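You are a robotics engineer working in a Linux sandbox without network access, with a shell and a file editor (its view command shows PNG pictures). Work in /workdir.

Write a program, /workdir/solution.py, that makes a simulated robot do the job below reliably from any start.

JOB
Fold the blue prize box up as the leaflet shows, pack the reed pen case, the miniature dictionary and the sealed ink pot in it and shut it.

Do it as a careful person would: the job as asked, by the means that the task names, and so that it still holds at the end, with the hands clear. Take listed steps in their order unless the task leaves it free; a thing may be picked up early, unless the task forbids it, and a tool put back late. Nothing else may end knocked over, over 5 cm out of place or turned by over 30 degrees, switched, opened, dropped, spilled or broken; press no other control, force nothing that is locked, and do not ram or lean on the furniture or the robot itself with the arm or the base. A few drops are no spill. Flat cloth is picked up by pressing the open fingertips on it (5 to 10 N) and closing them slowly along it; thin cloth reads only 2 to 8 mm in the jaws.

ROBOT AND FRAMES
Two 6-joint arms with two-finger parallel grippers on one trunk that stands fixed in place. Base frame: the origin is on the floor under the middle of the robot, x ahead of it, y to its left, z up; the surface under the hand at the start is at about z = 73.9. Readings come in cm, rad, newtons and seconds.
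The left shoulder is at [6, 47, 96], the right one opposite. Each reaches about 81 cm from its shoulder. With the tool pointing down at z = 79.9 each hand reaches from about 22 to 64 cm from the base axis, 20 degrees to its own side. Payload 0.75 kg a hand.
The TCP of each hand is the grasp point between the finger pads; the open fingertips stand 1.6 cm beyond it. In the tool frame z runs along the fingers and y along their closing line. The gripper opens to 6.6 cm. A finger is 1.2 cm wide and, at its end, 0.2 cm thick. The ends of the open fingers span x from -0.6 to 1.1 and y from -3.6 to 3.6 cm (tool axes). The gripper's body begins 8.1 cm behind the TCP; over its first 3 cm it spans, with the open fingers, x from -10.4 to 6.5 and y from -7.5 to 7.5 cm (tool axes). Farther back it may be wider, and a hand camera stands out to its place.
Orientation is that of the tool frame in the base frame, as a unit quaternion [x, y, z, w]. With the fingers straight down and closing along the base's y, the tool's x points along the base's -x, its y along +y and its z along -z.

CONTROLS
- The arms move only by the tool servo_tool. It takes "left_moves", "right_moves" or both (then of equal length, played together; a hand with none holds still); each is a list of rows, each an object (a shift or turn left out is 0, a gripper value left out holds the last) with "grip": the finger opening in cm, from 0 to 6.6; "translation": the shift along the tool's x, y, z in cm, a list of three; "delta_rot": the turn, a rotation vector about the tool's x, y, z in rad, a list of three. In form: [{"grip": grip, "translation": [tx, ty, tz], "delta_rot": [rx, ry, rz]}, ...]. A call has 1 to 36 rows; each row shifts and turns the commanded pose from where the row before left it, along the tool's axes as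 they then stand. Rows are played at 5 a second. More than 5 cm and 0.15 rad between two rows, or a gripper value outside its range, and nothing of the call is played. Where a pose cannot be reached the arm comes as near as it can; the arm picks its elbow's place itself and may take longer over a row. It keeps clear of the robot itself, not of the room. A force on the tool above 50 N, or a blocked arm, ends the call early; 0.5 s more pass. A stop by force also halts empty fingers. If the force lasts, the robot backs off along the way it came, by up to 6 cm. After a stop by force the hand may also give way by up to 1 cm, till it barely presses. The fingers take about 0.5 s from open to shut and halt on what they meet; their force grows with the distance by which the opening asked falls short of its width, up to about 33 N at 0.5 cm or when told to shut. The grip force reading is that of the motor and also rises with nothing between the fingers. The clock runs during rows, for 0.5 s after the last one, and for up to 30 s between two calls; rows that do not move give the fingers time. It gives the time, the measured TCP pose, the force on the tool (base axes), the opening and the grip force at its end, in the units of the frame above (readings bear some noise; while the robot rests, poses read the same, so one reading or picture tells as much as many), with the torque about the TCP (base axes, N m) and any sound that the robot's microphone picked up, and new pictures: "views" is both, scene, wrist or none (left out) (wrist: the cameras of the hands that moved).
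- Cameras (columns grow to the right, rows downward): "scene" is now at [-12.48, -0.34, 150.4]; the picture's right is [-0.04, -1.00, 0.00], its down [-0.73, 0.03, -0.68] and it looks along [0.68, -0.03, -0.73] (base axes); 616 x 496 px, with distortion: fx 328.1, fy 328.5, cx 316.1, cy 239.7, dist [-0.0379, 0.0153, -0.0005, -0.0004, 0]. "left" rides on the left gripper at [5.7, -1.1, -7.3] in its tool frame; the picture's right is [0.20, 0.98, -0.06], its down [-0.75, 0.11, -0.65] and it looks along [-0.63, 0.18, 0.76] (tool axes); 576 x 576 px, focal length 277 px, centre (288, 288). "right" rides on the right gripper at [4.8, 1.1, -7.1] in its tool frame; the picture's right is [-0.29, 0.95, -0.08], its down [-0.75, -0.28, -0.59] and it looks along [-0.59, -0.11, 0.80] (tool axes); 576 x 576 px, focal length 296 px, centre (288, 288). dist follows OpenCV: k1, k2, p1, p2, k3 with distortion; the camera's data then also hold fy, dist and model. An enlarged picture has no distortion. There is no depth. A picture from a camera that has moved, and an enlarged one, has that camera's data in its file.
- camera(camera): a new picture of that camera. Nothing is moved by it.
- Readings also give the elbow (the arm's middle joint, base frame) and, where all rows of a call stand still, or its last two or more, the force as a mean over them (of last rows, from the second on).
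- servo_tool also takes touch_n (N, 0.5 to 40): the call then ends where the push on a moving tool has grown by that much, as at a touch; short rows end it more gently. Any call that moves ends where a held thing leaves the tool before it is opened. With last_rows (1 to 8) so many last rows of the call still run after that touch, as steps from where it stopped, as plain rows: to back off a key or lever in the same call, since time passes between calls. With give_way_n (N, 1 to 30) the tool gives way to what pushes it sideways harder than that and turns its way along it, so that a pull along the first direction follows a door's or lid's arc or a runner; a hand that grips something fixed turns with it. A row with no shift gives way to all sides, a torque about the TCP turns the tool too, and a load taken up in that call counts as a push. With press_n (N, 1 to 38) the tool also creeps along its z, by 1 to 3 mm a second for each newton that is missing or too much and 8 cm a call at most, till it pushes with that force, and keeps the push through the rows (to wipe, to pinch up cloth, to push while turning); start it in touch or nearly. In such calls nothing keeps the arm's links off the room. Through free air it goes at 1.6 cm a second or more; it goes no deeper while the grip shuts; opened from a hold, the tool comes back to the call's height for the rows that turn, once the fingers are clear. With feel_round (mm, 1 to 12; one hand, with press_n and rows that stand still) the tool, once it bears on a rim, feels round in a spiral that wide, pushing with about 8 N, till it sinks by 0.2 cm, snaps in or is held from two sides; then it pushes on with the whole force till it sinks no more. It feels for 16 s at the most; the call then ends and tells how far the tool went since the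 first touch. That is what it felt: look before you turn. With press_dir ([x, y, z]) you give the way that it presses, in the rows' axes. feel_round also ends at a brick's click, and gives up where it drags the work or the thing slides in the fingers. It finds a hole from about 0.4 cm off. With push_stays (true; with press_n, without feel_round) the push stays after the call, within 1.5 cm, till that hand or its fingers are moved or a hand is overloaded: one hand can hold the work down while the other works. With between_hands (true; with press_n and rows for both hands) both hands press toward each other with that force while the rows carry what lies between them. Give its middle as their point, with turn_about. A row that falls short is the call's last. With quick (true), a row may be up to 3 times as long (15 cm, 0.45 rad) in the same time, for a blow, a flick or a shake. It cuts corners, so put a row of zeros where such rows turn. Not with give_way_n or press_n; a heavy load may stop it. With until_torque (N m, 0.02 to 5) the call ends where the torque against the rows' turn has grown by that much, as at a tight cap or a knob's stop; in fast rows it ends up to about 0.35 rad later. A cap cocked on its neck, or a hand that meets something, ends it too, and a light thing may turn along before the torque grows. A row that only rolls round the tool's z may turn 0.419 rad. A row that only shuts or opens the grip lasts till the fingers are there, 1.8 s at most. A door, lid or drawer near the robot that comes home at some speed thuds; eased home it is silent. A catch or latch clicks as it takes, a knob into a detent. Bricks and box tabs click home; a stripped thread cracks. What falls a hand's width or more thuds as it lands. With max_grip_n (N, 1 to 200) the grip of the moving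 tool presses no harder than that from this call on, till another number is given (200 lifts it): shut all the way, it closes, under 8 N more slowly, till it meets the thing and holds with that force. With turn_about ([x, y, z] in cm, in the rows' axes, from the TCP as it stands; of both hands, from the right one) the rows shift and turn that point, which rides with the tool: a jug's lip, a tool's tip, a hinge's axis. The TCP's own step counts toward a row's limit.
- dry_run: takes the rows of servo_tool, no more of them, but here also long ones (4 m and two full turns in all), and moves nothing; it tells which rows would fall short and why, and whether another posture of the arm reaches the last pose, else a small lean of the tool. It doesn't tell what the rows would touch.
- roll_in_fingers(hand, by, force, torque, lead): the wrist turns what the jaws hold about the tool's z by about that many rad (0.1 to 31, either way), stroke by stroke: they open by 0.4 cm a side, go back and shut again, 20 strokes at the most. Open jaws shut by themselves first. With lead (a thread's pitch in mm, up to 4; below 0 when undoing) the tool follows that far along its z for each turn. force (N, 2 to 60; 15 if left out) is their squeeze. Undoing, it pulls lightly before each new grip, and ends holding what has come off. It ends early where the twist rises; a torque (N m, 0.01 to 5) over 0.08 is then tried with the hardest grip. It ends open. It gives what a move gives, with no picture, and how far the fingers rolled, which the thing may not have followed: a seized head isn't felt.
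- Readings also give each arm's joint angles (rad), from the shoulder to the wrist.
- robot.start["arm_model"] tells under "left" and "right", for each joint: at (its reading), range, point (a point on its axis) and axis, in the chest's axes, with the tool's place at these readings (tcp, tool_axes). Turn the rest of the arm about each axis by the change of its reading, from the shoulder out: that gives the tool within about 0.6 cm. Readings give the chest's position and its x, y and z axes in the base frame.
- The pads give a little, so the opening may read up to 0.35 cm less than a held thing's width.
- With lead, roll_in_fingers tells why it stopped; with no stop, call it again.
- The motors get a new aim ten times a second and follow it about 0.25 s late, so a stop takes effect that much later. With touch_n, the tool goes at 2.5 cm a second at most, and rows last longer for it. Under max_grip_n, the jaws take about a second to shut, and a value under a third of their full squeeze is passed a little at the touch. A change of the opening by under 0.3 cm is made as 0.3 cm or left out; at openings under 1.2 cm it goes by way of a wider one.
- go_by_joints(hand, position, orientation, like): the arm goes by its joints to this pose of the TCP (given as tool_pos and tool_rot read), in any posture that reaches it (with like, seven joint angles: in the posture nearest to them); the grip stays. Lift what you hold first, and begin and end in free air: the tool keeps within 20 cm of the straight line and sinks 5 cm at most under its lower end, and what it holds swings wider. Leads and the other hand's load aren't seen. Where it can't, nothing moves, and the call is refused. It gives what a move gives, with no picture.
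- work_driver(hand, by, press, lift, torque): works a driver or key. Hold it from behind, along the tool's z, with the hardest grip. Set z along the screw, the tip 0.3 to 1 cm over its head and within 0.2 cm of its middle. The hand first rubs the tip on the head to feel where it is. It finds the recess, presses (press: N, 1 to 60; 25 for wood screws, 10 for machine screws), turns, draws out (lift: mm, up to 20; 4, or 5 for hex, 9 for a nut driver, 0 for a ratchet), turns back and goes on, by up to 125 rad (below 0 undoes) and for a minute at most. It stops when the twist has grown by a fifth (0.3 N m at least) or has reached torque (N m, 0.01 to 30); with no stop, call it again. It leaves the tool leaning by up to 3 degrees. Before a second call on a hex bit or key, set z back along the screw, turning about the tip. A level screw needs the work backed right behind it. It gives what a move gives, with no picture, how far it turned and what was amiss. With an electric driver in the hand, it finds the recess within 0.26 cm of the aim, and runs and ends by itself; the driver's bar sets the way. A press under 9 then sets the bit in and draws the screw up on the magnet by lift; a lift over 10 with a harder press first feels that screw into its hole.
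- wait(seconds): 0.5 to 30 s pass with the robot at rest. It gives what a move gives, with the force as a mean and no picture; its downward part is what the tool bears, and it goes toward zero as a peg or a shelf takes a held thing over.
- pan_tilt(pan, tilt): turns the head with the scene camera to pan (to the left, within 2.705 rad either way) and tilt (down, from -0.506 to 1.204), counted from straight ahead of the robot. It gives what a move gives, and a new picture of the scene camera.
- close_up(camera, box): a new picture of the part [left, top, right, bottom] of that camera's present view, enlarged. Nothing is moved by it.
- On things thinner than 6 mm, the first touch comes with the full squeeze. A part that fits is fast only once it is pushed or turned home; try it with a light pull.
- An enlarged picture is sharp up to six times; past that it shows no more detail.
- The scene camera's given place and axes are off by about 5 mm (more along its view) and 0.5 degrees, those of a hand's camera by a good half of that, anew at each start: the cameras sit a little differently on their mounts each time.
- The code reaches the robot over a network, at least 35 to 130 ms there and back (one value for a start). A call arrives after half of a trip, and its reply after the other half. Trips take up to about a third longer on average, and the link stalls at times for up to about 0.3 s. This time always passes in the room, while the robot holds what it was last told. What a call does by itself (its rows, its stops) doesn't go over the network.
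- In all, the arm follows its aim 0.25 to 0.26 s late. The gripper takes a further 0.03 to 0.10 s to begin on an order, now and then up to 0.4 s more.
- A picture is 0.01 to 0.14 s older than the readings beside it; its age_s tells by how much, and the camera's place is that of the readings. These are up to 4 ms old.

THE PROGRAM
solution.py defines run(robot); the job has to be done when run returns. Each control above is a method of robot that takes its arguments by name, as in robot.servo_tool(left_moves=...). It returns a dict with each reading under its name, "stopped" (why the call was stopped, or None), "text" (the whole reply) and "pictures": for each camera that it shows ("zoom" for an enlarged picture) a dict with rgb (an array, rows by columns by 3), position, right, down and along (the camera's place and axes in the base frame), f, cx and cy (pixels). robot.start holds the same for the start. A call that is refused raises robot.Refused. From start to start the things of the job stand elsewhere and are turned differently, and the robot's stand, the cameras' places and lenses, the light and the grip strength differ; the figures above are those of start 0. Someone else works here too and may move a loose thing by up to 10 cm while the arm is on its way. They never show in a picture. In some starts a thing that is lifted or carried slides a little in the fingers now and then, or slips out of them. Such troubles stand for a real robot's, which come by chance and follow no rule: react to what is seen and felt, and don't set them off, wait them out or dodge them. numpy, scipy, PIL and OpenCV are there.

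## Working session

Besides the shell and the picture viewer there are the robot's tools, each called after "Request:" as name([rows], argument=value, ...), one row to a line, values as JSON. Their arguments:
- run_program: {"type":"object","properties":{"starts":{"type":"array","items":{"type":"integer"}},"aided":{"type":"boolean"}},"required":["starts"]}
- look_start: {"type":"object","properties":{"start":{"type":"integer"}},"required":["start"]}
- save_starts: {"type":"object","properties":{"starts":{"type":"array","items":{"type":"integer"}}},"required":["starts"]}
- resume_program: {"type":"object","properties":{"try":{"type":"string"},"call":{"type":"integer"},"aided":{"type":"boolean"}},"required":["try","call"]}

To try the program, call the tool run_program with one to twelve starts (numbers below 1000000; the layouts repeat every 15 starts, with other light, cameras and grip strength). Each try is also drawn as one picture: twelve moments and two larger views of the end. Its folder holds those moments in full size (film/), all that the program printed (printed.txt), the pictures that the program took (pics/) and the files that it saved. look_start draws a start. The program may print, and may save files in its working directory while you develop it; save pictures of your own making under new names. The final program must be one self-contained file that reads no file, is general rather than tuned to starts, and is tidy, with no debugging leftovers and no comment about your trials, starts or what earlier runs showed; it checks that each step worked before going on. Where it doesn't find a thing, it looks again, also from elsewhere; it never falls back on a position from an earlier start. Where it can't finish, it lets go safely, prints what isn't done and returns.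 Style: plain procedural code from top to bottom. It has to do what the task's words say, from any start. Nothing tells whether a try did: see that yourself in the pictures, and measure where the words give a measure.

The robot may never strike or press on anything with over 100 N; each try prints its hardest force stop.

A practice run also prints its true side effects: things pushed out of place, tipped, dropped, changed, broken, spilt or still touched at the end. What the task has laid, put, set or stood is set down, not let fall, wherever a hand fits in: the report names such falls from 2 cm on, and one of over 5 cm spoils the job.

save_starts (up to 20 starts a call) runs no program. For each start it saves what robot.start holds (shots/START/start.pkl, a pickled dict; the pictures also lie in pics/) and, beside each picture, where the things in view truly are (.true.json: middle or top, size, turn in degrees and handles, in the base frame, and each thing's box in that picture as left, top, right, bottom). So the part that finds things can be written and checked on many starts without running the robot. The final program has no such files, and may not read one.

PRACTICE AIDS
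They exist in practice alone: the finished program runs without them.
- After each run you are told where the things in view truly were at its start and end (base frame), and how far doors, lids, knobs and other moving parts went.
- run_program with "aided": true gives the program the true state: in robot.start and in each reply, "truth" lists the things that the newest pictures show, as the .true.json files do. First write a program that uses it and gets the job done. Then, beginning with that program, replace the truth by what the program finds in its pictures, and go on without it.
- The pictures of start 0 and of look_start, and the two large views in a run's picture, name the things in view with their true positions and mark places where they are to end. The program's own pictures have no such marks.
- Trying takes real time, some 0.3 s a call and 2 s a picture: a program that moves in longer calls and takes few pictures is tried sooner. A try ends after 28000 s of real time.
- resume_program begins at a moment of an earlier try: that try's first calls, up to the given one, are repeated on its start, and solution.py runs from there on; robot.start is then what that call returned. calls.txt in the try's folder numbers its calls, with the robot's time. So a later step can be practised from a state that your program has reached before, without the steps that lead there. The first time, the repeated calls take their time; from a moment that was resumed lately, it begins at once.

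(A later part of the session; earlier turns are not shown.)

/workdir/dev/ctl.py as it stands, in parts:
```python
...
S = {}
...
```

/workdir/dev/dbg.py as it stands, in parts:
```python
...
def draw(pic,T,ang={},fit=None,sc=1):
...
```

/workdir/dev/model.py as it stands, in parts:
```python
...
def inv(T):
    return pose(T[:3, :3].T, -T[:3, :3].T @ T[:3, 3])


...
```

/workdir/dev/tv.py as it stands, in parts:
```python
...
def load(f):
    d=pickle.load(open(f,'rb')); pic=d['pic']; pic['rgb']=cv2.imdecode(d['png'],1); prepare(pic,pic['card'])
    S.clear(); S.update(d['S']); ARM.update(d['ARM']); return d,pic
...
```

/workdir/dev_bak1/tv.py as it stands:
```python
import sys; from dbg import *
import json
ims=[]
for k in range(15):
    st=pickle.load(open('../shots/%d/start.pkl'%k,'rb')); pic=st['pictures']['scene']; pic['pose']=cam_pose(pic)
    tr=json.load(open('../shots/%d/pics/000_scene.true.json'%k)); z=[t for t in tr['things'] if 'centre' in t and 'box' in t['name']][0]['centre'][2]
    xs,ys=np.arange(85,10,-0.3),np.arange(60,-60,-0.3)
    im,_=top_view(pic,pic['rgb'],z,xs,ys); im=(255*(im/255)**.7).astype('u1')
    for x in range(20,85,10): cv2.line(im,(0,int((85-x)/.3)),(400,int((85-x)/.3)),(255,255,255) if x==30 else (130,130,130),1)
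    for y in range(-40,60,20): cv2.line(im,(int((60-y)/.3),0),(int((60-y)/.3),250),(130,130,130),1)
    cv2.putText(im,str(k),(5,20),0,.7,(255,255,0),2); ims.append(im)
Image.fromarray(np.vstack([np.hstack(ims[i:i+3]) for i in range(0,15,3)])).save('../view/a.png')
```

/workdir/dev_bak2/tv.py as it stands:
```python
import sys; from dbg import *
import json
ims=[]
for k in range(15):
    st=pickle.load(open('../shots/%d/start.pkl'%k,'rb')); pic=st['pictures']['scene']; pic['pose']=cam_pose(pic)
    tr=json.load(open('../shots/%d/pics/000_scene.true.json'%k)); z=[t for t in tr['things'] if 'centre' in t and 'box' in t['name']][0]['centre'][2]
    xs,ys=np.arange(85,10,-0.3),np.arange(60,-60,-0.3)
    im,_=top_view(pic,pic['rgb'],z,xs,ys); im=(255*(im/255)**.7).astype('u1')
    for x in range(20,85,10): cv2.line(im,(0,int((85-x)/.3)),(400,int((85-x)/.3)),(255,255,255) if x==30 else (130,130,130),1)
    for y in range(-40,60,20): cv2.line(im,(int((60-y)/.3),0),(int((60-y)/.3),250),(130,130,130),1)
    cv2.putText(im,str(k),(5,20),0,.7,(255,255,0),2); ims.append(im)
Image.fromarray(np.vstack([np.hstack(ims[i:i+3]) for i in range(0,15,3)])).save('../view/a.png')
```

```bash
cd /workdir && cat dev/things.py dev/hands.py dev/pack.py dev/steps.py
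```

```text
from calib import *
# ---------------------------------------------------------------- finding the things
# A thing is a block: its pose has x along its length and the origin in the middle of its underside.

PEN, BOOK, POT = 'reed pen case', 'miniature dictionary', 'sealed ink pot'
SIZES = {PEN: (13.8, 2.8, 2.2), BOOK: (7.9, 5.1, 2.6), POT: (3.55, 3.55, 2.0)}
BLOCK = np.array(ring(-0.5, 0.5, -0.5, 0.5, 0) + ring(-0.5, 0.5, -0.5, 0.5, 1))


def block(thing):
    return apply(thing['pose'], BLOCK * thing['size'])


def distance(a, b):
    return np.linalg.norm(a['pose'][:2, 3] - b['pose'][:2, 3])


def covered(pic, own, height):
    """The pixels behind the arms, or behind card that stands higher than this."""
    uv, view = pixel_grid(pic, 4), inv(pic['pose'])
    ray = rays(pic, uv).reshape(-1, 3)
    depth, panel, _ = cast(box_solids(view @ S['box'], S['angles']), ray)
    high = (panel >= 0) & (apply(pic['pose'], ray * depth[:, None])[:, 2] > height)
    mask = (high | (cast(np.array(hiding(pic, own)), ray)[1] >= 0)).reshape(uv.shape[:2])
    return cv2.resize(cv2.dilate(mask.astype('u1'), np.ones((3, 3))), pic['rgb'].shape[1::-1]) > 0


def colour_masks(pic, hidden, table=None):
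    """Where the picture has each thing's colour, judged against the table's tones."""
    log = np.log(pic['soft'] + 8)
    tones = np.stack([log[..., 0], log[..., 0] - log[..., 1], log[..., 2] - log[..., 1]], -1)
    if table is None:
        x, y, _ = on_level(pic, pixel_grid(pic, 1), S['box'][2, 3]).transpose(2, 0, 1)
        bare = ~hidden & (pic['blue'] < 0.3) & (abs(x - 46) < 17) & (abs(y) < 55)
        table = np.median(tones[bare if bare.any() else ~bare], 0)
    pic['table'] = table
    light, red, blue = (tones - table).transpose(2, 0, 1)
    masks = {PEN: red > 0.35, BOOK: (red < -0.3) & (tones[..., 1] < -0.22) & (tones[..., 2] < -0.05)}
    other = ~masks[PEN] & ~masks[BOOK] & (pic['blue'] < 0.6)
    masks[POT] = other & ((light < -0.85) | (light < -0.3) & (blue - red > 0.4))
    masks['table'] = other & (light > -0.85) & (blue - red < 0.2)
    return {name: mask & ~hidden for name, mask in masks.items()}


def outside(points, polygon):
    """How far each point lies outside the convex hull of a polygon."""
    a = polygon[cv2.convexHull(polygon.astype('f4'), returnPoints=False)[:, 0]]
    e = unit(np.roll(a, -1, 0) - a)
    return ((points[:, None] - a) * np.c_[e[:, 1], -e[:, 0]]).sum(2).max(1)


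def patches(pic, mask, hidden, distance):
    """For each solid patch: its hull, and points of the hull that nothing cuts off."""
    scale = pic['f'] / distance
    thin, wide = (np.ones((max(2, int(scale * cm)),) * 2) for cm in (0.09, 0.4))
    mask = binary_opening(mask, thin).astype('u1')
    _, labels, stats, _ = cv2.connectedComponentsWithStats(cv2.dilate(mask, wide))
    cut = cv2.dilate(hidden.astype('u1'), np.ones((7, 7)), borderValue=1)
    for i in 1 + np.flatnonzero(stats[1:, 4] > 2 * scale ** 2):
        pixels = cv2.findNonZero(mask * (labels == i))
        patch = cv2.convexHull(pixels)[:, 0]
        rim = cv2.findNonZero(cv2.polylines(0 * mask, [patch], True, 1) * (labels == i) * (1 - cut))
        if rim is not None and len(rim) > 20 and len(pixels) > 0.25 * cv2.contourArea(patch):
            yield patch, rim[np.linspace(0, len(rim) - 1, 80).astype(int), 0]


def fit_block(pic, patch, rim, T, size, loose):
    """Fits a block's pose and size (loose: their nine spreads) to a patch's outline."""
    view = inv(pic['pose'])
    unit_px = 0.12 * pic['f'] / (view @ T)[2, 3]

    def unpack(x):
        return T @ nudge(x * loose), size + (x * loose)[6:]

    def misfit(x):
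        N, extent = unpack(x)
        far = outside(np.r_[rim, patch], project(pic, apply(view @ N, BLOCK * extent))) / unit_px
        return np.r_[far[:len(rim)], np.maximum(far[len(rim):], 0), 2 * x]

    result = least_squares(misfit, np.zeros(9), loss='soft_l1', f_scale=2, max_nfev=20, ftol=1e-3)
    return result.cost, *unpack(result.x)


def sightings(pic, name, own=None):
    """What looks like the thing lying on the table or in the box, the best first."""
    size, z = np.array(SIZES[name]), S['box'][2, 3] - HALF
    hidden = covered(pic, own, z + size[2])
    masks, found = colour_masks(pic, hidden), []
    ground = (masks['table'] | hidden | (pic['blue'] > 0.5)).astype('f4')
    for patch, rim in patches(pic, masks[name], hidden, 1.2 * (pic['pose'][2, 3] - z)):
        flat = on_level(pic, patch.astype(float), z + 0.6 * size[2])[:, :2].astype('f4')
        middle, _, turn = cv2.minAreaRect(flat)
        packed = (abs(apply(inv(S['box']), [*middle, z])[:2]) < [8.6, 6.6]).all()
        alone = sample(ground, rim[None] + unit(rim - patch.mean(0)) * np.ptp(patch, axis=0).min() * 0.3).mean()
        if 24 < middle[0] < 76 and abs(middle[1]) < 60 and 0.3 < cv2.contourArea(flat) / size[0] / size[1] < 3 and (packed or alone > 0.65):
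            cost, T, extent = min((fit_block(pic, patch, rim, pose(rz(np.radians(turn + extra)), [*middle, z + 2 * HALF * packed]),
                                             size, np.r_[4, 4, 0.1, 0, 0, 1, size * 0.06]) for extra in (0, 45, 90)), key=lambda fit: fit[0])
            found.append(dict(pose=T, size=extent, cost=cost + 100 * (1 - alone) * (not packed)))
    return sorted(found, key=lambda thing: thing['cost'])


def confirm(name, guesses):
    """Keeps the best sighting that a close picture of one of these places shows."""
    found = []
    for i, guess in enumerate(guesses):
        if all(distance(guess, other) > 5 for other in guesses[:i]):
            found += [t for t in sightings(scene_picture([guess['pose'][:3, 3]]), name) if t['cost'] < 75 and distance(t, guess) < 4]
    if found:
        S['things'][name] = min(found, key=lambda thing: thing['cost'])
    return bool(found)


def side_picture(h):
    return scene_picture([[x, y * SIDE[h], S['box'][2, 3]] for x in (24, 75) for y in (-12, 58)])


def find_things(*names):
    """Looks for things where they last were, then all over the table, then with the hands elsewhere and their cameras."""
    missing = list(names)
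    for place in RESTS:
        rest(place=place)
        missing = [name for name in missing if name not in S['things'] or not confirm(name, [S['things'][name]])]
        if missing:
            pics = [(side_picture(h), None) for h in SIDE] + [(hand_picture(h), h) for h in SIDE if place != RESTS[0]]
            missing = [name for name in missing if not confirm(name, [t for pic, own in pics for t in sightings(pic, name, own)[:3]])]
        if not missing:
            return True
    return False


from things import *
# ---------------------------------------------------------------- working at the box

OTHER = {'left': 'right', 'right': 'left'}


class GiveUp(Exception):
    pass


def persist(step, *args):
    """Repeats a step till it tells that it has worked."""
    what = ' '.join([step.__name__, *(a for a in args if isinstance(a, str))]).replace('_', ' ')
    troubled = False
    for _ in range(5):
        try:
            if troubled:
                let_go()
                S['moved'] = {**{name: (max(a - 16, min(a, 0)), a + 16) for name, a in S['angles'].items() if name not in S['locked']}, **S['moved']}
                inspect()
            troubled = False
            if step(*args):
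                return
        except (RuntimeError, S['robot'].Refused) as trouble:
            print(f'{what}: {trouble}')
            troubled = True
    raise GiveUp(what)


def let_go():
    """Takes all force off, puts back what a hand still carries, and draws the hands away."""
    for h, arm in ARM.items():
        origin, arm['load'] = arm['load'], None
        if origin is not None and width_of(h) > 1.5:
            travel({h: key(origin)}, within=9)
        if arm['post'] not in ('aside', *RESTS):
            here, width = tip_of(h), min(width_of(h) + 1.5, 6.6)
            move({h: [here] + [key(here, width)] * 3 + [here @ pose(None, -5 * Z)]}, step=1, max_grip_n=200)
    rest()


def boxed(point):
    """A waypoint of the box's frame in the base frame."""
    tip, grip, push = as_key(point)
    return key(S['box'] @ tip, grip, S['box'][:3, :3] @ push)


def work(paths, step=2.5, **options):
    move({h: [boxed(point) for point in path] for h, path in paths.items()}, step, **options)


def reach(points, height=None, within=0.25):
    """Takes hands to waypoints at the box; unless the other hand holds it, sees that it is still there."""
    height = height or clear_height()
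    if any(ARM[h]['push'].any() for h in SIDE if h not in points):
        return travel({h: boxed(point) for h, point in points.items()}, height, within)
    travel({h: key(raised(boxed(point)[0], height), point[1]) for h, point in points.items()}, height, 9)
    if look() < 3:
        work({h: [point] for h, point in points.items()}, within=within)
        if look() < 0.5:
            return
    raise RuntimeError('the box has moved')


def aside(*hands):
    goals = {h: boxed(pose(aim(-90 * SIDE[h], 15, 180), (-3, 4 + 24 * SIDE[h], 11))) for h in hands
             if ARM[h]['post'] not in ('aside', RESTS[0])}
    if goals:
        travel(goals, within=9)
    for h in goals:
        ARM[h]['post'] = 'aside'


def expect(**creases):
    """Notes the creases about to move, with the least, the likely and the largest angle that each may then have."""
    S['angles'].update({name: likely for name, (_, likely, _) in creases.items()})
    S['moved'] = {name: (low, high) for name, (low, _, high) in creases.items()}


def inspect(*hands):
    """Takes these hands out of the view and measures the creases that have moved."""
    aside(*hands)
    look(**S['moved'])
    S['moved'] = {}
    return S['angles']


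def hold(h, v, R):
    """Pins the card down with the closed fingertips."""
    if ARM[h]['post'] != v:
        inspect(OTHER[h])
        reach({h: key(pose(R, (0, v, 1.5)), 0)}, within=0.4)
        work({h: [pose(R, (0, v, 0.6)), key(pose(R, (0, v, 0.35)), push=-22 * Z)]}, 0.3)
        look()
        ARM[h]['post'] = v


from hands import *
# ---------------------------------------------------------------- moving the things

WORK, PACK = (39.3, -9), (39.5, -5.5)
FREE = [(24, -25), (37, -33), (44, -33), (56, -26), (56, 19), (45, 27), (24, 27)]
SPOTS = {PEN: (0, 4.15), BOOK: (-2.6, -1.25), POT: (4.7, -1.4)}


def in_box(name):
    return (abs(apply(inv(S['box']), S['things'][name]['pose'][:3, 3])[:2]) < [8.6, 6.6]).all()


def grasp_pose(h, name):
    """Fingers across the thing's width, leaning along its length as far as the arm's reach needs."""
    thing, period = S['things'][name], 90 if name == POT else 180
    p = thing['pose'][:3, 3]
    outward = yaw_of(S['box']) if in_box(name) else np.degrees(np.arctan2(*(p - shoulder(h))[1::-1]))
    heading = outward + (yaw_of(thing['pose']) - outward + period / 2) % period - period / 2
    thing['pose'] = pose(rz(np.radians(heading)), p)
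    tip = pose(aim(heading, np.interp(p[0], [52, 59], [14, 25])), p + Z)
    return leaned(h, leaned(h, tip, tip[:3, 1]), margin=0.3)


def pick(h, name):
    """Goes over the thing, takes its exact place from the hand's camera and grips it."""
    for _ in range(4):
        tip = grasp_pose(h, name)
        travel({h: key(tip @ pose(None, -6 * Z), 6.6)}, within=0.4)
        thing = S['things'][name]
        seen = [t for t in sightings(hand_picture(h), name, h) if t['cost'] < 75 and distance(t, thing) < 3]
        if not seen:
            raise RuntimeError('it is no longer there')
        S['things'][name] = seen[0]
        if distance(seen[0], thing) < 1.2:
            break
    tip, width = grasp_pose(h, name), S['things'][name]['size'][1]
    move({h: [key(tip @ pose(None, -3.5 * Z), min(width + (1.2 if in_box(name) else 2.6), 6.6))]}, step=1, within=0.15)
    move({h: [tip]}, step=0.6, within=0.2)
    move({h: [key(tip, 0)] * 8}, max_grip_n=15)
    if abs(width_of(h) - width) > 0.9 or np.linalg.norm(gap(tip, tip_of(h))[:3]) > 0.8:
        raise RuntimeError('the grip has missed')
    ARM[h]['load'] = tip
    return tip


def carry_height(name, target):
    """How high the fingertips must be for the thing to pass over all that lies on its way."""
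    thing, F = S['things'][name], np.array(list(frames(S['angles']).values()))[RIM_PANEL]
    rims = apply(S['box'], np.einsum('nij,nj->ni', F[:, :3, :3], RIM_POINT) + F[:, :3, 3])
    points = np.concatenate([rims] + [block(t) + 1.5 * Z for other, t in S['things'].items() if other != name])
    near = outside(points[:, :2], np.r_[block(thing), block(dict(thing, pose=target))][:, :2]) < 4.5
    return max([0.5, *(points[near, 2] - S['box'][2, 3])]) + 2.1


def put(name, h, spot, packing):
    """Carries a thing to a pose on the table, or in the box's frame, and sets it down there."""
    tip = pick(h, name)
    in_hand = inv(S['things'][name]['pose']) @ tip
    target = S['box'] @ spot if packing else spot
    height = carry_height(name, target)
    move({h: [raised(tip, height)]}, step=1)
    move({h: [raised(target @ in_hand, height)]}, step=1.5, within=0.4)
    if packing:
        if look() > 3:
            raise RuntimeError('the box has moved')
        target = S['box'] @ spot
        move({h: [raised(target @ in_hand, 6.3)]}, step=1.2, within=0.15)
    if width_of(h) < 1.5:
        raise RuntimeError('it has slipped out')
    down = pose(None, -0.15 * Z) @ target @ in_hand
    move({h: [down]}, step=0.4)
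    if tip_of(h)[2, 3] > down[2, 3] + 0.8:
        raise RuntimeError('it does not go down there')
    ARM[h]['load'], S['things'][name]['pose'] = None, target
    move({h: [key(down, min(width_of(h) + 0.9, 6.6))] * 4 + [raised(down, 7)]}, step=0.8, max_grip_n=200)


def in_the_way(points):
    return outside(points[:, :2], np.r_[FREE, corners(S['box'], S['angles'])[:, :2]])


def parking_spot(name, h):
    """The nearest bare place on the table that is clear of the work and within easy reach."""
    thing, z = S['things'][name], S['box'][2, 3] - HALF
    xs, ys, pic = np.arange(24, 62, 0.5), np.arange(10, 54, 0.5) * SIDE[h], side_picture(h)
    grid = np.stack(np.meshgrid(xs, ys, indexing='ij'), -1).reshape(-1, 2)
    table = colour_masks(pic, covered(pic, None, z + 1))['table'].astype('f4')
    free = (top_view(pic, cv2.medianBlur(table, 3), z, xs, ys)[0].ravel() > 0.5) | (outside(grid, block(thing)[:, :2]) < 2.5)
    free &= in_the_way(grid) > 1.5
    low_camera = -grasp_pose(h, name)[2, 2] < cos(30)
    for other in set(S['things']) - {name}:
        points = block(S['things'][other])
        free &= outside(grid, np.r_[points, points + 8 * low_camera * X][:, :2]) > 3
    shape = np.ones((2 * np.ceil(thing['size'][:2]) + 3).astype(int))
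    fits = cv2.erode(free.reshape(len(xs), -1).astype('u1'), shape, borderValue=0).ravel() > 0
    if not fits.any():
        raise RuntimeError('there is no room for it')
    cost = np.linalg.norm(grid - thing['pose'][:2, 3], axis=1) + 3 * np.maximum(abs(grid[:, 0] - 47) - 5, 0)
    return pose(None, [*grid[fits][cost[fits].argmin()], z])


def nearer_hand(name):
    return 'left' if (name == PEN if in_box(name) else S['things'][name]['pose'][1, 3] > 0) else 'right'


def make_room(name):
    """Sets a thing aside if it lies where the blank or the hands have to go, or at the end of the arm's reach."""
    def is_clear():
        h = nearer_hand(name)
        return in_the_way(block(S['things'][name])).min() > 1 and -grasp_pose(h, name)[2, 2] > cos(26)

    persist(find_things, name)
    if not is_clear():
        put(name, nearer_hand(name), parking_spot(name, nearer_hand(name)), False)
        persist(find_things, name)
    return is_clear()


def pack(name):
    def is_packed():
        u, v, _ = apply(inv(S['box']), block(S['things'][name])).T
        return abs(u).max() < 7.9 and -5.2 < v.min() and v.max() < 6.6

    persist(find_things, name)
    if not is_packed():
        look()
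        persist(slide_box, PACK)
        put(name, nearer_hand(name), pose(None, (*SPOTS[name], HALF)), True)
        persist(find_things, name)
        look()
    return is_packed()


from fold import *
# ---------------------------------------------------------------- the job

def set_up():
    persist(find_blank)
    persist(calibrate)
    persist(find_things, *SIZES)
    for name in SIZES:
        persist(make_room, name)
    persist(slide_box, WORK, 1.7)
    persist(calibrate)


def fold_sides():
    for step in (start_fold, fold_wall):
        for name in ('near', 'far'):
            persist(step, name)
    for name in ('near_fe', 'far_fe', 'near_be', 'far_be'):
        persist(fold_ear, name)


def fold_front():
    persist(raise_front)
    persist(roll_front)


def fold_lid():
    for step in (start_fold, fold_wall):
        for name in ('near_wing', 'far_wing', 'flap'):
            persist(step, name)
    persist(raise_back)


def pack_things():
    for name in SIZES:
        persist(pack, name)


def shut_box():
    persist(shut_lid)


STAGES = [set_up, fold_sides, fold_front, fold_lid, pack_things, shut_box]


def run(robot):
    begin(robot)
    for i, stage in enumerate(STAGES):
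        try:
            stage()
        except GiveUp as step:
            print(f'Could not {step}. Not done:', ', '.join(s.__name__.replace('_', ' ') for s in STAGES[i:]))
            try:
                let_go()
            except (RuntimeError, robot.Refused) as trouble:
                print(f'The hands could not be drawn away: {trouble}')
            return
    print('The box is folded, packed and shut.')
```

```bash
cd /workdir && cat dev/dbg.py dev/mk.py dev/res.sh dev/sm.py dev/e0.py dev/e1.py dev/ed.py dev/tv.py; ls runs | tail -30
```

```text
from steps import *
def draw(pic,T,ang={},fit=None,sc=1):
    im=cv2.resize(pic['rgb'],None,fx=sc,fy=sc,interpolation=cv2.INTER_CUBIC); F=frames(ang)
    if fit is None or 'k' not in fit:
      for n,q in PANELS.items():
        Q=apply(T@F[n],np.c_[q[3],np.zeros(len(q[3]))])
        if (Q[:,2]>1).all(): cv2.polylines(im,[((project(pic,Q)+.5)*sc*16-8).astype('i4')],True,(255,255,0),1,cv2.LINE_AA,4)
    else:
      for k,g in zip(fit['k'],fit['good']):
        p=project(pic,apply(T@F[NAMES[RIM_PANEL[k]]],RIM_POINT[k]))
        cv2.circle(im,tuple(((p+.5)*sc).astype(int)),1,(0,255,0) if g else (255,0,0),-1)
    return im
import pickle,base64,time
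from PIL import Image
np.set_printoptions(precision=2,suppress=True,linewidth=200)
TN={'':'floor','inner wall':'inner','wall top':'top','front wall':'front','back wall':'back','lid':'lid','lid flap':'flap','left side':'near','right side':'far','left front ear':'near_fe','right front ear':'far_fe','left back ear':'near_be','right back ear':'far_be','left lid wing':'near_wing','right lid wing':'far_wing'}
D=dict(done=0,skip=0,depth=0,stop=999,held=False,t0=time.time())
def log(*a):
    print(*a,file=open('log.txt','a'))
class Spy:
    def __init__(s,r): s.r=r; s.n=0; s.truth={}; s.fresh={}; s.start=r.start; s.Refused=r.Refused; s.note(r.start)
    def note(s,o):
        if o.get('truth') and o.get('pictures'):
            s.fresh={TN.get(t['name'].replace('blue prize box','').strip(),t['name']):t for t in o['truth']}
            for n in SIZES:
                if n in s.fresh and n in s.truth and np.abs(np.subtract(s.fresh[n]['centre'],s.truth[n]['centre'])).max()>.25 and D['done']<29:
                    t=s.fresh[n]; log('   THING',n.split()[-1],s.truth[n]['centre'],'->',t['centre'],t['yaw'],t.get('tilt'))
            s.truth.update(s.fresh)
    def __getattr__(s,n):
        f=getattr(s.r,n)
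        def g(**k):
            s.n+=1; o=f(**k); s.note(o)
            if n not in('close_up','camera','dry_run','pan_tilt'):
                for l in o['text'].split('\n'):
                    if l.strip() and not l.startswith(('time_s','left_','right_','chest','head pan')) and 'joints allow' not in l and 'stops so far' not in l: log('   [%d %.0fs]'%(s.n,o['time_s']),l[:110])
            return o
        return g
def ckpt(tag):
    pickle.dump(({k:v for k,v in S.items() if k not in('robot','check')},ARM,S['robot'].n,D['done'],S['robot'].truth),open('ck_%s_%d.pkl'%(tag,S['robot'].n),'wb'))
_begin=begin
def begin(robot):
    if 'BLOB' not in globals(): return _begin(Spy(robot))
    s,a,n,D['skip'],t=min((pickle.loads(base64.b64decode(b)) for b in BLOB),key=lambda c:sum(abs(joints(c[0]['reply'],h)-joints(robot.start,h)).sum() for h in SIDE)); S.update(clicks=0,locked={k:90 for k,v in s['angles'].items() if v==90 and s['angles']['front']==90}); S.update(s); ARM.update(a); S['robot']=Spy(robot); S['robot'].n=n; S['robot'].truth=t
_persist=persist
def persist(step,*args):
    top=D['depth']==0
    if top:
        D['done']+=1
        if D['done']<=D['skip']: return
        if D['done']>D['stop']: raise SystemExit
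    tag=step.__name__+' '+' '.join(a.split()[-1] for a in args if isinstance(a,str))
    def f(*a):
        n=S['robot'].n
        if top: log('== %d %s #%d t%.0f real %.0f'%(D['done'],tag,n,S['reply']['time_s'],time.time()-D['t0']))
        try: ok=step(*a)
        except RuntimeError as e: log('   ERROR',tag,e); fail(); raise
        if not ok: log('   FAILED',tag); print('failed',tag,S['robot'].n); fail()
        return ok
    f.__name__=step.__name__; D['depth']+=1
    try: _persist(f,*args)
    finally: D['depth']-=1
    if top: ckpt('%02d'%D['done'])
def fail():
    D['fails']=D.get('fails',0)+1
    if D['fails']>=D.get('maxfail',99): peek('failed'); raise SystemExit
def rep(h,tag=''):
    B=inv(S['box']); log('  ',tag,h,'goal',(B@ARM[h]['goal'])[:3,3],'at',(B@tip_of(h))[:3,3],'push',ARM[h]['push'].round(1),'F',S['reply'][h+'_wrist_force'],'w',width_of(h),S['reply'][h+'_grasp_force'])
_insist=insist
def insist(h,*a,**k): _insist(h,*a,**k); rep(h,'insist')
def edge_pts(p,step=1.0):
    p=np.array(p,float); out=[]
    for a,b in [(i,(i+1)%4) for i in range(4)]+[(4+i,4+(i+1)%4) for i in range(4)]+[(i,i+4) for i in range(4)]:
        out+=list(np.linspace(p[a],p[b],int(np.linalg.norm(p[a]-p[b])/step)+2))
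    return np.array(out)
BLK=[ring(*b[:4],b[4])+ring(*b[:4],b[5]) for b in HAND_BLOCKS]
BODYP=np.concatenate([edge_pts(b) for b in BLK]); BODYS=[hull(b) for b in BLK]
FING=[ring(-0.2,.8,0,s*.26,1.78)+ring(-2.8,2.4,s*.6,s*3.3,-5.5) for s in (-1,1)]; FINGP=[edge_pts(f) for f in FING]; FINGS=[hull(f) for f in FING]
def hand_geo(T,w):
    return apply(T,np.concatenate([BODYP,FINGP[0]-[0,w/2,0],FINGP[1]+[0,w/2,0]])), placed(np.array(BODYS+[placed(FINGS[0],pose(None,(0,-w/2,0))),placed(FINGS[1],pose(None,(0,w/2,0)))]),T)
def sdist(P,solids): return (solids[...,:3]@P.T+solids[...,3:]).max(1).min()
_command_for,_send=command_for,send; PEND={h:[] for h in SIDE}
def command_for(h,goal,grip,push):
    PEND[h].append((goal,grip)); return _command_for(h,goal,grip,push)
def send(commands,**o):
    check(commands); _send(commands,**o)
    if D.get('trace') and D['trace'](D['done']):
        for h in commands: rep(h,'#%d'%S['robot'].n)
def check(commands):
    n=max(map(len,commands.values())); m={}
    def low(k,v): m[k]=min(m.get(k,99),v)
    for i in list(range(n))[::-2]:
        G={}
        for h in SIDE:
            tip,w=PEND[h][i] if h in commands else (ARM[h]['goal'],ARM[h]['grip'])
            G[h]=hand_geo(reachable(h,tip)@inv(TIP),w)
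            if h in commands:
                T=commands[h][i][0]; q=ik(h,T); P=hand_geo(T,w)[0]
                low(h+' slab',np.maximum(P[:,0]-17.8,P[:,2]-83.5).min()-1); low(h+' q5',np.degrees(q[4])-10); low(h+' lim',np.degrees(np.minimum(q-LOW,HIGH-q)[[0,3,4,5]].min())-4)
                if 'box' in S:
                    low(h+' low',G[h][0][:len(BODYP),2].min()-S['box'][2,3]-1.5); low(h+' far',63.5-G[h][0][:,0].max())
                    low(h+' reach',spare(h,tip)+3*(tip[2,3]>S['box'][2,3]+6))
        low('hands',min(sdist(G['left'][0],G['right'][1]),sdist(G['right'][0],G['left'][1]))-1)
    for h in SIDE: PEND[h].clear()
    bad={k:round(float(v),1) for k,v in m.items() if v<-.05}
    old=S.get('bad',{}); S['bad']=bad
    if any(v<old.get(k,.3)-.3 for k,v in bad.items()): log('   CHECK',S['robot'].n+1,bad)
def true_box():
    r=S['robot']; f=r.truth['floor']; ys=[f['yaw']]
    for k,off in(('back',0),('front',180),('near',90),('far',-90)):
        if k in r.fresh: a=r.fresh[k]['axis']; ys.append((np.degrees(np.arctan2(a[1],a[0]))-off+180)%360-180)
    return pose(rz(np.radians(np.mean(ys))),f['centre'])
def record(pic,tag):
    r=S['robot']
    pickle.dump(dict(pic={k:v for k,v in pic.items() if k not in('soft','blue','linear','rgb')},png=cv2.imencode('.png',pic['rgb'])[1],S={k:({a:b for a,b in v.items() if a!='pictures'} if k=='reply' else v) for k,v in S.items() if k not in('robot','check')},ARM={h:{k:v for k,v in ARM[h].items() if k!='views'} for h in SIDE},fresh=r.fresh,truth=r.truth),open('s_%03d_%s.pkl'%(r.n,tag),'wb'))
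def changes():
    r=S['robot']; A={k:t['now'] for k,t in r.truth.items() if 'now' in t}; D['stale']=set(A)-set(r.fresh)
    old=D.setdefault('shown',{}); ch={k:v for k,v in A.items() if abs(v-old.get(k,0))>1.5}; old.update(ch)
    return A,' '.join('%s=%.0f'%kv for kv in sorted(ch.items()))
def peek(tag):
    scene_picture(corners(S['box'],S['angles']),14); r=S['robot']
    if r.truth: f=r.truth['floor']; log('  ',tag,'#%d'%r.n,changes()[1],f['centre'][:2],f['yaw'],f['tilt'] or '')
_wait=wait
def wait(s):
    _wait(s)
    if D['held']: peek('held')
_fit_box=fit_box
def fit_box(pic,*a,**k): D['fit']=f=_fit_box(pic,*a,**k); D['pic']=pic; return f
_look=look
def look(**ranges):
    r=S['robot']; n=r.n; d=_look(**ranges); o='   look #%d%s d%.1f s%.2f (%.1f %.1f %.1f)'%(r.n,'!'*(r.n-n-1),d,D['fit']['share'],*S['box'][:2,3],yaw_of(S['box']))
    if D.get('rec'): record(D['pic'],'look')
    if not r.truth: log(o,' '.join('%s=%.0f'%(k,S['angles'][k]) for k in ranges)); return d
    if D['done']<=8 and d<.3: S['toff']=inv(S['scene'])@S['box']@inv(true_box())
    e=gap(S['box'],S['scene']@S.get('toff',np.eye(4))@true_box()); A,ch=changes()
    bad=' '.join('%s %.0f/%.0f%s'%(k,v,A.get(k,0),'?'*(k in D['stale'])) for k,v in S['angles'].items() if abs(v-A.get(k,0))>(2.5 if k in ranges else 9 if k in('top','inner') else 6) and (k not in D['stale'] or k in ranges))
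    log(o,ch,'OFF %.1f %.1f %.1f'%(e[0],e[1],np.degrees(e[5])) if np.hypot(*e[:2])>.25 or abs(e[5])>.03 else '','EST '+bad if bad else '')
    return d
_sightings=sightings
def sightings(pic,name,own=None):
    f=_sightings(pic,name,own); r=S['robot']; o=''
    if D.get('rec'): record(pic,name.split()[-1])
    if f and name in r.truth and 'toff' in S:
        t=r.truth[name]; T=S['scene']@S['toff']; per=90 if name==POT else 180
        o='err %s %.0f'%((f[0]['pose'][:2,3]-apply(T,t['centre'])[:2]).round(1),(yaw_of(f[0]['pose'])-t['yaw']-yaw_of(T)-90*(name==BOOK)+per/2)%per-per/2)
    log('   see #%d'%r.n,own or 'scene',name.split()[-1],[int(t['cost']) for t in f],*([f[0]['pose'][:2,3].round(1),apply(inv(S['box']),f[0]['pose'][:3,3]).round(1),f[0]['size'].round(1)] if f else []),o)
    return f
_work=work
def work(paths,step=2.5,**o):
    c=D.get('chunk',{}).get(D['done'])
    if not c: return _work(paths,step,**o)
    n=max(map(len,paths.values()))
    for i in range(0,n,c):
        _work({h:p[i:i+c] or p[-1:] for h,p in paths.items()},step,**o)
        for h in paths:
            rep(h)
            if D.get('wrist'): tipshot(h,D['wrist'])
        peek('row %d/%d'%(min(i+c,n),n))
def tipshot(h,s,r=55):
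    p=S['robot'].start['pictures'].get(h) or dict(f=290,cx=288,cy=288)
    uv=project(dict(f=p['f'],cx=288,cy=288),apply(inv(ARM[h]['mount']),[.3,s*width_of(h)/2,1.5]))
    pic=S['robot'].close_up(camera=h,box=[int(v) for v in np.clip(np.r_[uv-r,uv+r],0,576)])['pictures']['zoom']
    Image.fromarray(pic['rgb']).save('w_%03d.png'%S['robot'].n)
import sys,base64,re,os
# mk.py exp.py [ckpt.pkl]
os.chdir('/workdir/dev')
parts=[f for f in ['model.py','kin.py','see.py','ctl.py','calib.py','things.py','hands.py','pack.py','fold.py','steps.py'] if os.path.exists(f)]
if sys.argv[1]!='final': parts+=['dbg.py',sys.argv[1]]
s=''.join(open(f).read() for f in parts)
s=re.sub(r'(?m)^from (model|kin|see|ctl|calib|things|hands|pack|fold|steps|dbg) import \*\n','',s)
if len(sys.argv)>2: s+='\nBLOB=%r\n'%[base64.b64encode(open('/workdir/'+f,'rb').read()) for f in sys.argv[2:]]
compile(s,'s','exec'); open('../solution.py','w').write(s)
#!/bin/bash
# res.sh 'run1 run2 (globs)' ck 'python settings'  -> builds solution.py for resume_program
cd /workdir; f=$(for r in $1; do ls runs/$r/ck_$2_*.pkl; done); echo "$3" > dev/e2.py; python3 dev/mk.py e2.py $f; echo $f
import sys,re,glob
# sm.py RUN[_startN] first last : compact log, one line per attempt
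a,b=(int(v) for v in (sys.argv[2:4] or (1,99)))
for d in sorted(glob.glob('/workdir/runs/%s*'%sys.argv[1])):
    print('#####',d.split('/')[-1]); out=[]; n=0
    for l in open(d+'/log.txt'):
        l=l.strip()
        if l.startswith('=='):
            n=int(l.split()[1]); l=re.sub(r' t\d+ real \d+','',l[3:]); out.append([n,re.sub(' +',' ',l)]); continue
        m=re.match(r'look #(\d+!*) d(\S+) s(\S+) \((.*?)\)(.*)',l)
        if m:
            l=' '.join(v for v in ['!'*m[1].count('!'),'d'+m[2] if float(m[2])>.35 else '','s'+m[3] if float(m[3])<.6 else '',m[5].strip()] if v)
        l=re.sub(r'(held|failed) #\d+ (.*?) *\[.*',r'(\2)',l)
        l=re.sub(r'THING (\w+) .* -> ',r'\1->',l)
        l=re.sub(r'see #\d+ (\w)\w+ (\w+) (\[.*?\]).*?(err.*|$)',r'\1\3\4',l)
        if re.match(r'\w\[\d+\]err \[ ?-?0\.[0-3]? +-?0\.[0-3]? ?\] -?[0-4]$',l): l=''
        m=re.match(r'insist \w+ goal \[(.*?)\] at \[(.*?)\] push \[(.*?)\] F (\[.*?\])',l)
        if m:
            g,t,p=([float(v) for v in m[i].split()] for i in (1,2,3)); l='ins e(%s) p%.0f'%(' '.join('%.1f'%(y-x) for x,y in zip(g,t)),sum(v*v for v in p)**.5)
        l=re.sub(r'\(the readings.*|the force on the tool passed its limit at|; the commanded.*','',l)
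        if l and not l.startswith('ERROR') or 'stopped' not in l and l: out[-1].append(re.sub(' +',' ',l))
    for o in out:
        if a<=o[0]<=b and len(o)>2: print(' | '.join(o[1:]))

D.update(rec=True,held=True,maxfail=8)
import re,os
os.chdir('/workdir/dev')
def sub(f,a,b,n=1):
    s=open(f).read(); assert s.count(a)>=1,(f,a); open(f,'w').write(s.replace(a,b) if n==0 else s.replace(a,b,n))
def func(f,name,new):
    s=open(f).read(); m=re.search(r'(?ms)^def %s\(.*?(?=\n\n\n|\Z)'%name,s); open(f,'w').write(s[:m.start()]+new.strip('\n')+s[m.end()+3*(not new):])
import sys,pickle,glob,time
from dbg import *
def load(f):
    d=pickle.load(open(f,'rb')); pic=d['pic']; pic['rgb']=cv2.imdecode(d['png'],1); prepare(pic,pic['card'])
    S.clear(); S.update(d['S']); ARM.update(d['ARM']); return d,pic
if __name__=='__main__':
    ims=[]
    for f in sorted(glob.glob('../runs/%s*/s_*_look.pkl'%sys.argv[1])):
        d,pic=load(f); m=S['moved']
        if not m: continue
        tr={k:(d['truth'][k]['now'],k in d['fresh']) for k in m}
        if any(abs(S['angles'][k]-v)>7 and fr for k,(v,fr) in tr.items()):
            print(f[8:],' '.join('%s %.0f/%.0f%s'%(k,S['angles'][k],v,'?'*(not fr)) for k,(v,fr) in tr.items()))
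            ims.append(cv2.resize(draw(pic,inv(pic['pose'])@S['box'],S['angles']),(560,400),interpolation=cv2.INTER_AREA))
    ims=ims[:6]; ims+=[0*ims[0]]*(len(ims)%2)
    cv2.imwrite('/tmp/t.png',np.vstack([np.hstack(ims[i:i+2]) for i in range(0,len(ims),2)])[...,::-1])
045_start8
045_start9
046_start0
047_start0
048_start0
049_start0
050_start0
051_start0
052_start0
053_start16
053_start17
053_start18
053_start19
053_start23
053_start29
054_start19
055_start17
055_start19
056_start19
057_start19
058_start16
058_start17
058_start18
058_start19
058_start23
058_start29
059_start19
060_start19
061_start19
062_start23
```

```bash
cd /workdir && python3 dev/sm.py 061 17 29; python3 dev/sm.py 062 17 29; python3 dev/sm.py 058_start17 18 18;  python3 dev/sm.py 058_start17 25 29 | cut -c1-900; python3 dev/sm.py 058_start18 18 18; python3 dev/sm.py 058_start18 25 29| cut -c1-900; ls runs/058_start18 | head -80 | tr '\n' ' '
```

```text
##### 061_start19
17 raise_front #237 | far=81 far_be=146 far_fe=87 near=82 near_be=88 near_fe=86 | d2.2 top=15 | far_be=83 | (far_fe=116 front=94 inner=10 near=80 near_fe=115 top=46) | far_fe=88 front=53 inner=2 near_fe=86 top=25 EST top 28/25
18 roll_front #276 | right goal [ 0. -5.57 3.52] at [ 0.13 -5.87 3.58] push [-0. 0. -3.6] F [-6.8, -9.7, 12.8] w 4.6 1.0 | row 12/12 #279 far_fe=102 front=92 inner=23 near_fe=103 top=55 [40.1, -7.2] 1.0 | right goal [ 0. -6.02 1.59] at [ 0.05 -6.08 1.3 ] push [ 0. 0. -4.] F [-3.0, -2.4, 5.3] w 1.72 4.7 | row 15/15 #281 far=88 far_fe=90 front=88 inner=82 near=88 near_fe=90 top=82 [40.1, -7.2] 1.0 | right goal [ 0. -6.33 1.3 ] at [ 0.08 -6.4 1.23] push [ 0. 0. -4.] F [1.5, 4.1, 12.5] w 0.94 21.2 | row 5/5 #283 inner=109 top=71 [40.1, -7.2] 1.0 | [285 528s] heard: click, click | right goal [ 0. -6.33 1.3 ] at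 [ 0.16 -6.42 1.12] push [ 0. 0. -4.] F [-4.3, -7.3, 9.7] w 0.97 22.9 | row 15/15 #286 front=91 inner=101 top=79 [40.2, -7.1] 2.0 | right goal [ 0. -6.33 1.3 ] at [ 0.05 -6.38 0.94] push [ 0. 0. -4.] F [-4.7, -7.5, 6.9] w 0.94 27.5 | row 24/24 #288 [40.5, -7.1] 2.0 1 | right goal [ 0. -6.33 1.3 ] at [-0.34 -6.51 0.67] push [ 0. 0. -4.] F [6.2, 6.4, -2.3] w 6.59 0.2 | row 4/4 #290 top=78 [40.4, -6.8] 2.0 | d0.6 EST top 40/78 inner 81/101 near 82/89
19 start_fold near_wing #292 | EST top 90/78 inner 90/101 | EST top 90/78 inner 90/101 | EST top 90/77 inner 90/102 | EST top 90/77 inner 90/102 | EST top 90/77 inner 90/102 | d1.7 near_wing=20 EST top 90/77 inner 90/102
20 start_fold far_wing #321 | EST top 90/77 inner 90/102 | EST top 90/77 inner 90/102 | inner=103 top=76 EST top 90/76 inner 90/103 | EST top 90/76 inner 90/103 | EST top 90/76 inner 90/103 | d0.9 far_wing=18 EST top 90/76 inner 90/103
21 start_fold flap #350 | EST top 90/76 inner 90/103 | EST top 90/76 inner 90/103 | d1.2 flap=18 EST top 90/76 inner 90/103
22 fold_wall near_wing #368 | EST top 90/76 inner 90/103 | EST top 90/76 inner 90/103 | EST top 90/76 inner 90/103 | EST top 90/76 inner 90/103 | ins e(0.2 0.1 0.0) p5 | (near_wing=161) | near_wing=96 EST top 90/76 inner 90/103
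23 fold_wall far_wing #388 | ins e(-0.0 -0.0 -0.1) p4 | (far_wing=171) | far_wing=100 EST top 90/76 inner 90/103
24 fold_wall flap #399 | ins e(0.1 -0.0 0.0) p7 | (flap=106 lid=3) | flap=61 lid=0 EST top 90/76 inner 90/103
25 raise_back #408 | EST top 90/76 inner 90/103 | EST top 90/76 inner 90/103 | EST top 90/76 inner 90/103 | (inner=105 lid=10) | d0.4 back=45 lid=0 EST top 90/74 inner 90/104
##### 062_start23
17 raise_front #303 | far=81 far_be=147 far_fe=88 near=83 near_be=86 near_fe=85 | far_be=87 | d2.1 inner=9 top=10 EST top 16/10 | (far_fe=95 front=91 inner=25 near_fe=96 top=33) | far_fe=88 front=52 inner=11 near_fe=85 top=17 EST top 28/17 inner 2/11
18 roll_front #336 | right goal [ 0. -5.57 3.52] at [ 0.12 -5.45 3.67] push [-0. 0. -3.6] F [-5.5, -4.0, 6.6] w 4.69 2.3 | row 12/12 #342 far_fe=99 front=92 inner=25 near_fe=99 top=52 [40.7, -7.6] 2.0 | right goal [ 0. -6.02 1.59] at [ 0.24 -6.06 1.83] push [ 0. 0. -4.] F [-5.2, -3.9, 9.1] w 1.73 12.4 | row 15/15 #344 far=89 far_fe=90 front=89 inner=68 near=89 near_fe=90 top=92 [40.7, -7.6] 2.0 | right goal [ 0. -6.33 1.83] at [ 0.21 -6.1 1.85] push [ 0. 0. -4.] F [9.2, 12.0, -4.3] w 1.63 33.0 | row 5/5 #346 inner=70 [40.7, -7.6] 2.0 | right goal [ 0. -6.33 1.83] at [ 0.21 -6.27 2.24] push [ 0. 0. -4.] F [-6.8, -8.6, 12.0] w 1.75 33.2 | row 15/15 #349 front=91 inner=77 top=84 [40.7, -7.8] 2.0 1 | [350 616s] stopped in row 7 (right hand): the held thing left the tool | right goal [ 0. -6.33 1.83] at [-0.09 -6.28 2.23] push [ 0. 0. -4.] F [-5.5, -8.3, 6.3] w 0.99 33.1 | row 24/24 #352 back=2 inner=108 top=69 [40.4, -7.5] 3.0 2 | right goal [ 0. -6.33 1.83] at [-0.18 -6.34 2.1 ] push [ 0. 0. -4.] F [-6.3, -6.8, 4.9] w 0.92 33.7 | row 24/24 #354 inner=105 top=75 [40.3, -7.5] 2.0 1 | [355 634s] heard: click, click | right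 goal [ 0. -6.33 1.83] at [-0.22 -6.4 2.06] push [ 0. 0. -4.] F [-5.0, -8.2, 5.3] w 0.92 32.7 | row 24/24 #356 inner=94 top=87 [40.5, -7.6] 2.0 2 | right goal [ 0. -6.33 1.83] at [-0.34 -6.42 1.68] push [ 0. 0. -4.] F [4.1, 5.4, -2.8] w 6.6 0.1 | row 4/4 #358 back=-0 [40.5, -7.6] 2.0 | EST top 44/86 inner 82/94 near 83/89
19 start_fold near_wing #360 | d0.4 top=84 | d1.6 near_wing=20
20 start_fold far_wing #390 | d0.4 inner=96 | d0.8 far_wing=20
21 start_fold flap #418 | d0.7 flap=20
22 fold_wall near_wing #438 | ins e(-0.1 -0.1 0.1) p6 | (near_wing=156) | near_wing=92
23 fold_wall far_wing #457 | ins e(-0.1 -0.0 0.1) p4 | (far_wing=153) | far_wing=86
24 fold_wall flap #467 | ins e(0.1 -0.1 0.0) p4 | (flap=98) | flap=56
25 raise_back #477 | (lid=11) | d0.5 back=45 lid=0 top=82
##### 058_start17
18 roll_front #267 | [274 539s] stopped in row 6 (right hand): the held thing left the tool | [276 550s] heard: click, click | far_fe=90 front=89 inner=95 near=89 near_fe=90 top=84 EST top 39/84 inner 83/95 near 82/89
##### 058_start17
25 raise_back #418 | d0.5 | (inner=97 lid=10) | back=45 lid=0
26 pack case #438 | case->[49.7, 37.6, 74.3] 14.0 0 | l[1]err [-1.1 0.5] 0 | ERROR pack case the grip has missed | case->[54.5, 37.3, 74.3] 13.0 0
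26 pack case #454 | s[] | CHECK 462 {'left far': -0.3} | CHECK 467 {'left far': -1.3} | case->[39.8, -1.4, 90.9] 0.0 1 | case->[40.1, -1.1, 74.6] 0.0 0
27 pack dictionary #486 | dictionary->[36.9, -6.9, 80.0] -90.0 1 | dictionary->[37.0, -7.1, 74.9] -89.0 0 | s[38]err [ 0.6 -0.2] 1
28 pack pot #506 | s[22, 746]err [-0.4 0.2] 2 | r[16, 366]err [-0.5 -0. ] -0 | pot->[44.7, -7.2, 80.7] -91.0 0 | dictionary->[37.0, -7.4, 74.9] -90.0 0 | pot->[44.9, -7.5, 75.2] -89.0 0 | s[28, 4546]err [ 0.2 -0.1] -0 | s0.58
29 shut_lid #530 | s0.59 | d0.5 back=91 far_be=90 lid=59 near_be=90 | s0.46 flap=78 lid=66 EST lid 75/66 flap 90/78 | (back=85 far_wing=88 flap=87 inner=85 lid=80 top=95) | (near_wing=98) | d0.7 EST near_wing 91/98 | FAILED shut_lid
29 shut_lid #568 | EST near_wing 91/98 | EST near_wing 91/98 | EST near_wing 91/98 | () | () | EST near_wing 90/98 | FAILED shut_lid
29 shut_lid #588 | EST near_wing 90/98 | EST near_wing 90/98 | EST near_wing 90/98 | () | () | d0.4 EST flap 100/88 near_wing 90/97 | FAILED shut_lid | ()
##### 058_start18
18 roll_front #266 | [274 522s] heard: click, click | d0.8 far_fe=90 front=89 inner=87 near=90 near_fe=90 top=92 EST top 45/92 inner 74/87 near 81/90
##### 058_start18
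25 raise_back #409 | (lid=30 top=92) | s0.55 back=37 lid=15 top=90 EST back 47/37 lid 0/15
26 pack case #430 | s0.57 EST lid 0/15 | case->[38.9, -1.1, 92.4] 2.0 1 | s0.50 far_be=84 EST back 47/37 lid 0/15 far_be 77/84 | case->[39.0, -1.0, 75.8] 1.0 0 | s0.52 EST lid 0/15
27 pack dictionary #455 | s0.50 EST lid 0/15 | CHECK 458 {'right far': -3.4} | CHECK 460 {'right far': -4.4} | CHECK 463 {'right far': -5.8} | dictionary->[36.0, -6.6, 81.3] -90.0 0 | s0.47 EST back 47/37 far_be 77/84 | dictionary->[36.0, -6.4, 76.0] -90.0 0 | !!!! s0.46 EST lid 0/14
28 pack pot #480 | s[28]err [-0.4 0.3] -0 | s0.45 EST lid 0/14 | pot->[43.6, -6.6, 81.5] -179.0 1 | ERROR pack pot the box is not to be made out | pot->[42.7, -36.6, 76.1] -180.0 0 | s0.53 near_be=86 EST back 47/37? lid 0/14 far_wing 103/99 near_wing 90/95
28 pack pot #502 | s0.55 EST lid 0/14 | pot->[43.6, -6.9, 81.5] -180.0 1 | s0.52 EST back 47/37 | pot->[43.7, -6.8, 76.4] -179.0 0 | s[31]err [0.8 0. ] 1 | s0.53 EST lid 0/14
29 shut_lid #522 | s0.53 EST lid 0/14 | s0.51 EST lid 0/14 | s0.46 EST lid 0/14 | d0.5 back=91 far_be=90 lid=56 near_be=90 EST far_be 84/90 | s0.57 flap=82 lid=64 EST lid 68/64 flap 90/82 | (back=87 lid=96) | () | d1.0 EST far_wing 90/98? near_wing 87/94
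calls.txt ck_01_4.pkl ck_02_32.pkl ck_03_37.pkl ck_04_52.pkl ck_05_53.pkl ck_06_71.pkl ck_07_80.pkl ck_08_109.pkl ck_09_126.pkl ck_10_155.pkl ck_11_173.pkl ck_12_182.pkl ck_13_193.pkl ck_14_203.pkl ck_15_222.pkl ck_16_233.pkl ck_17_266.pkl ck_18_277.pkl ck_19_303.pkl ck_20_331.pkl ck_21_350.pkl ck_22_376.pkl ck_23_399.pkl ck_24_409.pkl ck_25_430.pkl ck_26_455.pkl ck_27_480.pkl ck_28_522.pkl ck_29_558.pkl film film.png log.txt pics printed.txt s_005_look.pkl s_032_look.pkl s_034_case.pkl s_035_case.pkl s_035_dictionary.pkl s_036_dictionary.pkl s_036_pot.pkl s_037_pot.pkl s_038_case.pkl s_041_case.pkl s_052_case.pkl s_053_dictionary.pkl s_054_pot.pkl s_056_pot.pkl s_057_pot.pkl s_058_pot.pkl s_061_pot.pkl s_071_pot.pkl s_073_look.pkl s_075_look.pkl s_080_look.pkl s_082_look.pkl s_109_look.pkl s_111_look.pkl s_115_look.pkl s_126_look.pkl s_128_look.pkl s_130_look.pkl s_135_look.pkl s_137_look.pkl s_142_look.pkl s_155_look.pkl s_156_look.pkl s_158_look.pkl s_160_look.pkl s_162_look.pkl s_173_look.pkl s_182_look.pkl s_183_look.pkl s_193_look.pkl s_194_look.pkl s_203_look.pkl s_205_look.pkl s_207_look.pkl s_209_look.pkl 
```

```bash
cd /workdir/dev && ls ../runs/058_start17/s_5[3-6]*look.pkl ../runs/058_start18/s_5[2-6]*look.pkl; cat > /tmp/v.py <<'E'
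import sys; sys.path.insert(0,'/workdir/dev')
from tv import *
ims=[]
for f in sys.argv[2:]:
    d,pic=load(glob.glob('/workdir/runs/'+f+'*.pkl')[0])
    im=draw(pic,inv(pic['pose'])@S['box'],S['angles']) if sys.argv[1]=='d' else pic['rgb']
    s=min(640/im.shape[1],480/im.shape[0]); im=cv2.resize(im,None,fx=s,fy=s,interpolation=cv2.INTER_AREA)
    c=np.zeros((480,640,3),'u1'); c[:im.shape[0],:im.shape[1]]=im[:480,:640]; ims.append(c)
ims+=[0*ims[0]]*(len(ims)%2)
cv2.imwrite('/tmp/t.png',np.vstack([np.hstack(ims[i:i+2]) for i in range(0,len(ims),2)])[...,::-1])
E
grep -n "look #5[3-6]" ../runs/058_start17/log.txt | cut -c1-80; grep -n "look #5[2-6]" ../runs/058_start18/log.txt | cut -c1-80
```

```text
../runs/058_start17/s_530_look.pkl
../runs/058_start17/s_531_look.pkl
../runs/058_start17/s_533_look.pkl
../runs/058_start17/s_538_look.pkl
../runs/058_start17/s_545_look.pkl
../runs/058_start17/s_552_look.pkl
../runs/058_start17/s_568_look.pkl
../runs/058_start17/s_569_look.pkl
../runs/058_start18/s_522_look.pkl
../runs/058_start18/s_523_look.pkl
../runs/058_start18/s_525_look.pkl
../runs/058_start18/s_531_look.pkl
../runs/058_start18/s_538_look.pkl
../runs/058_start18/s_542_look.pkl
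../runs/058_start18/s_558_look.pkl
188:   look #530 d0.3 s0.58 (39.6 -6.0 0.2)   
190:   look #531 d0.0 s0.59 (39.6 -6.0 0.2)   
191:   look #533 d0.0 s0.62 (39.6 -6.0 0.2)   
192:   look #538 d0.0 s0.70 (39.6 -5.9 0.3)   
193:   look #545 d0.5 s0.66 (39.4 -6.4 -0.3) back=91 far_be=90 lid=59 near_be=90
194:   look #552 d0.2 s0.46 (39.4 -6.3 0.4) flap=78 lid=66  EST lid 75/66 flap 9
197:   look #568 d0.7 s0.78 (39.7 -5.8 1.9)   EST near_wing 91/98
200:   look #569 d0.0 s0.81 (39.7 -5.8 1.9)   EST near_wing 91/98
187:   look #522 d0.3 s0.53 (39.8 -5.6 0.3)   EST lid 0/14
189:   look #523 d0.0 s0.53 (39.8 -5.6 0.3)   EST lid 0/14
190:   look #525 d0.0 s0.51 (39.8 -5.6 0.3)   EST lid 0/14
191:   look #531 d0.1 s0.46 (39.7 -5.6 0.1)   EST lid 0/14
192:   look #538 d0.5 s0.75 (39.7 -6.1 -0.2) back=91 far_be=90 lid=56 near_be=90
193:   look #542 d0.3 s0.57 (39.6 -5.9 0.8) flap=82 lid=64  EST lid 68/64 flap 9
196:   look #558 d1.0 s0.81 (39.3 -6.8 -0.3)   EST far_wing 90/98? near_wing 87/
```

```bash
cd /workdir/dev && python3 /tmp/v.py n 058_start17/s_545 058_start17/s_552 058_start18/s_542 058_start17/s_568
```

```text
(no output)
```

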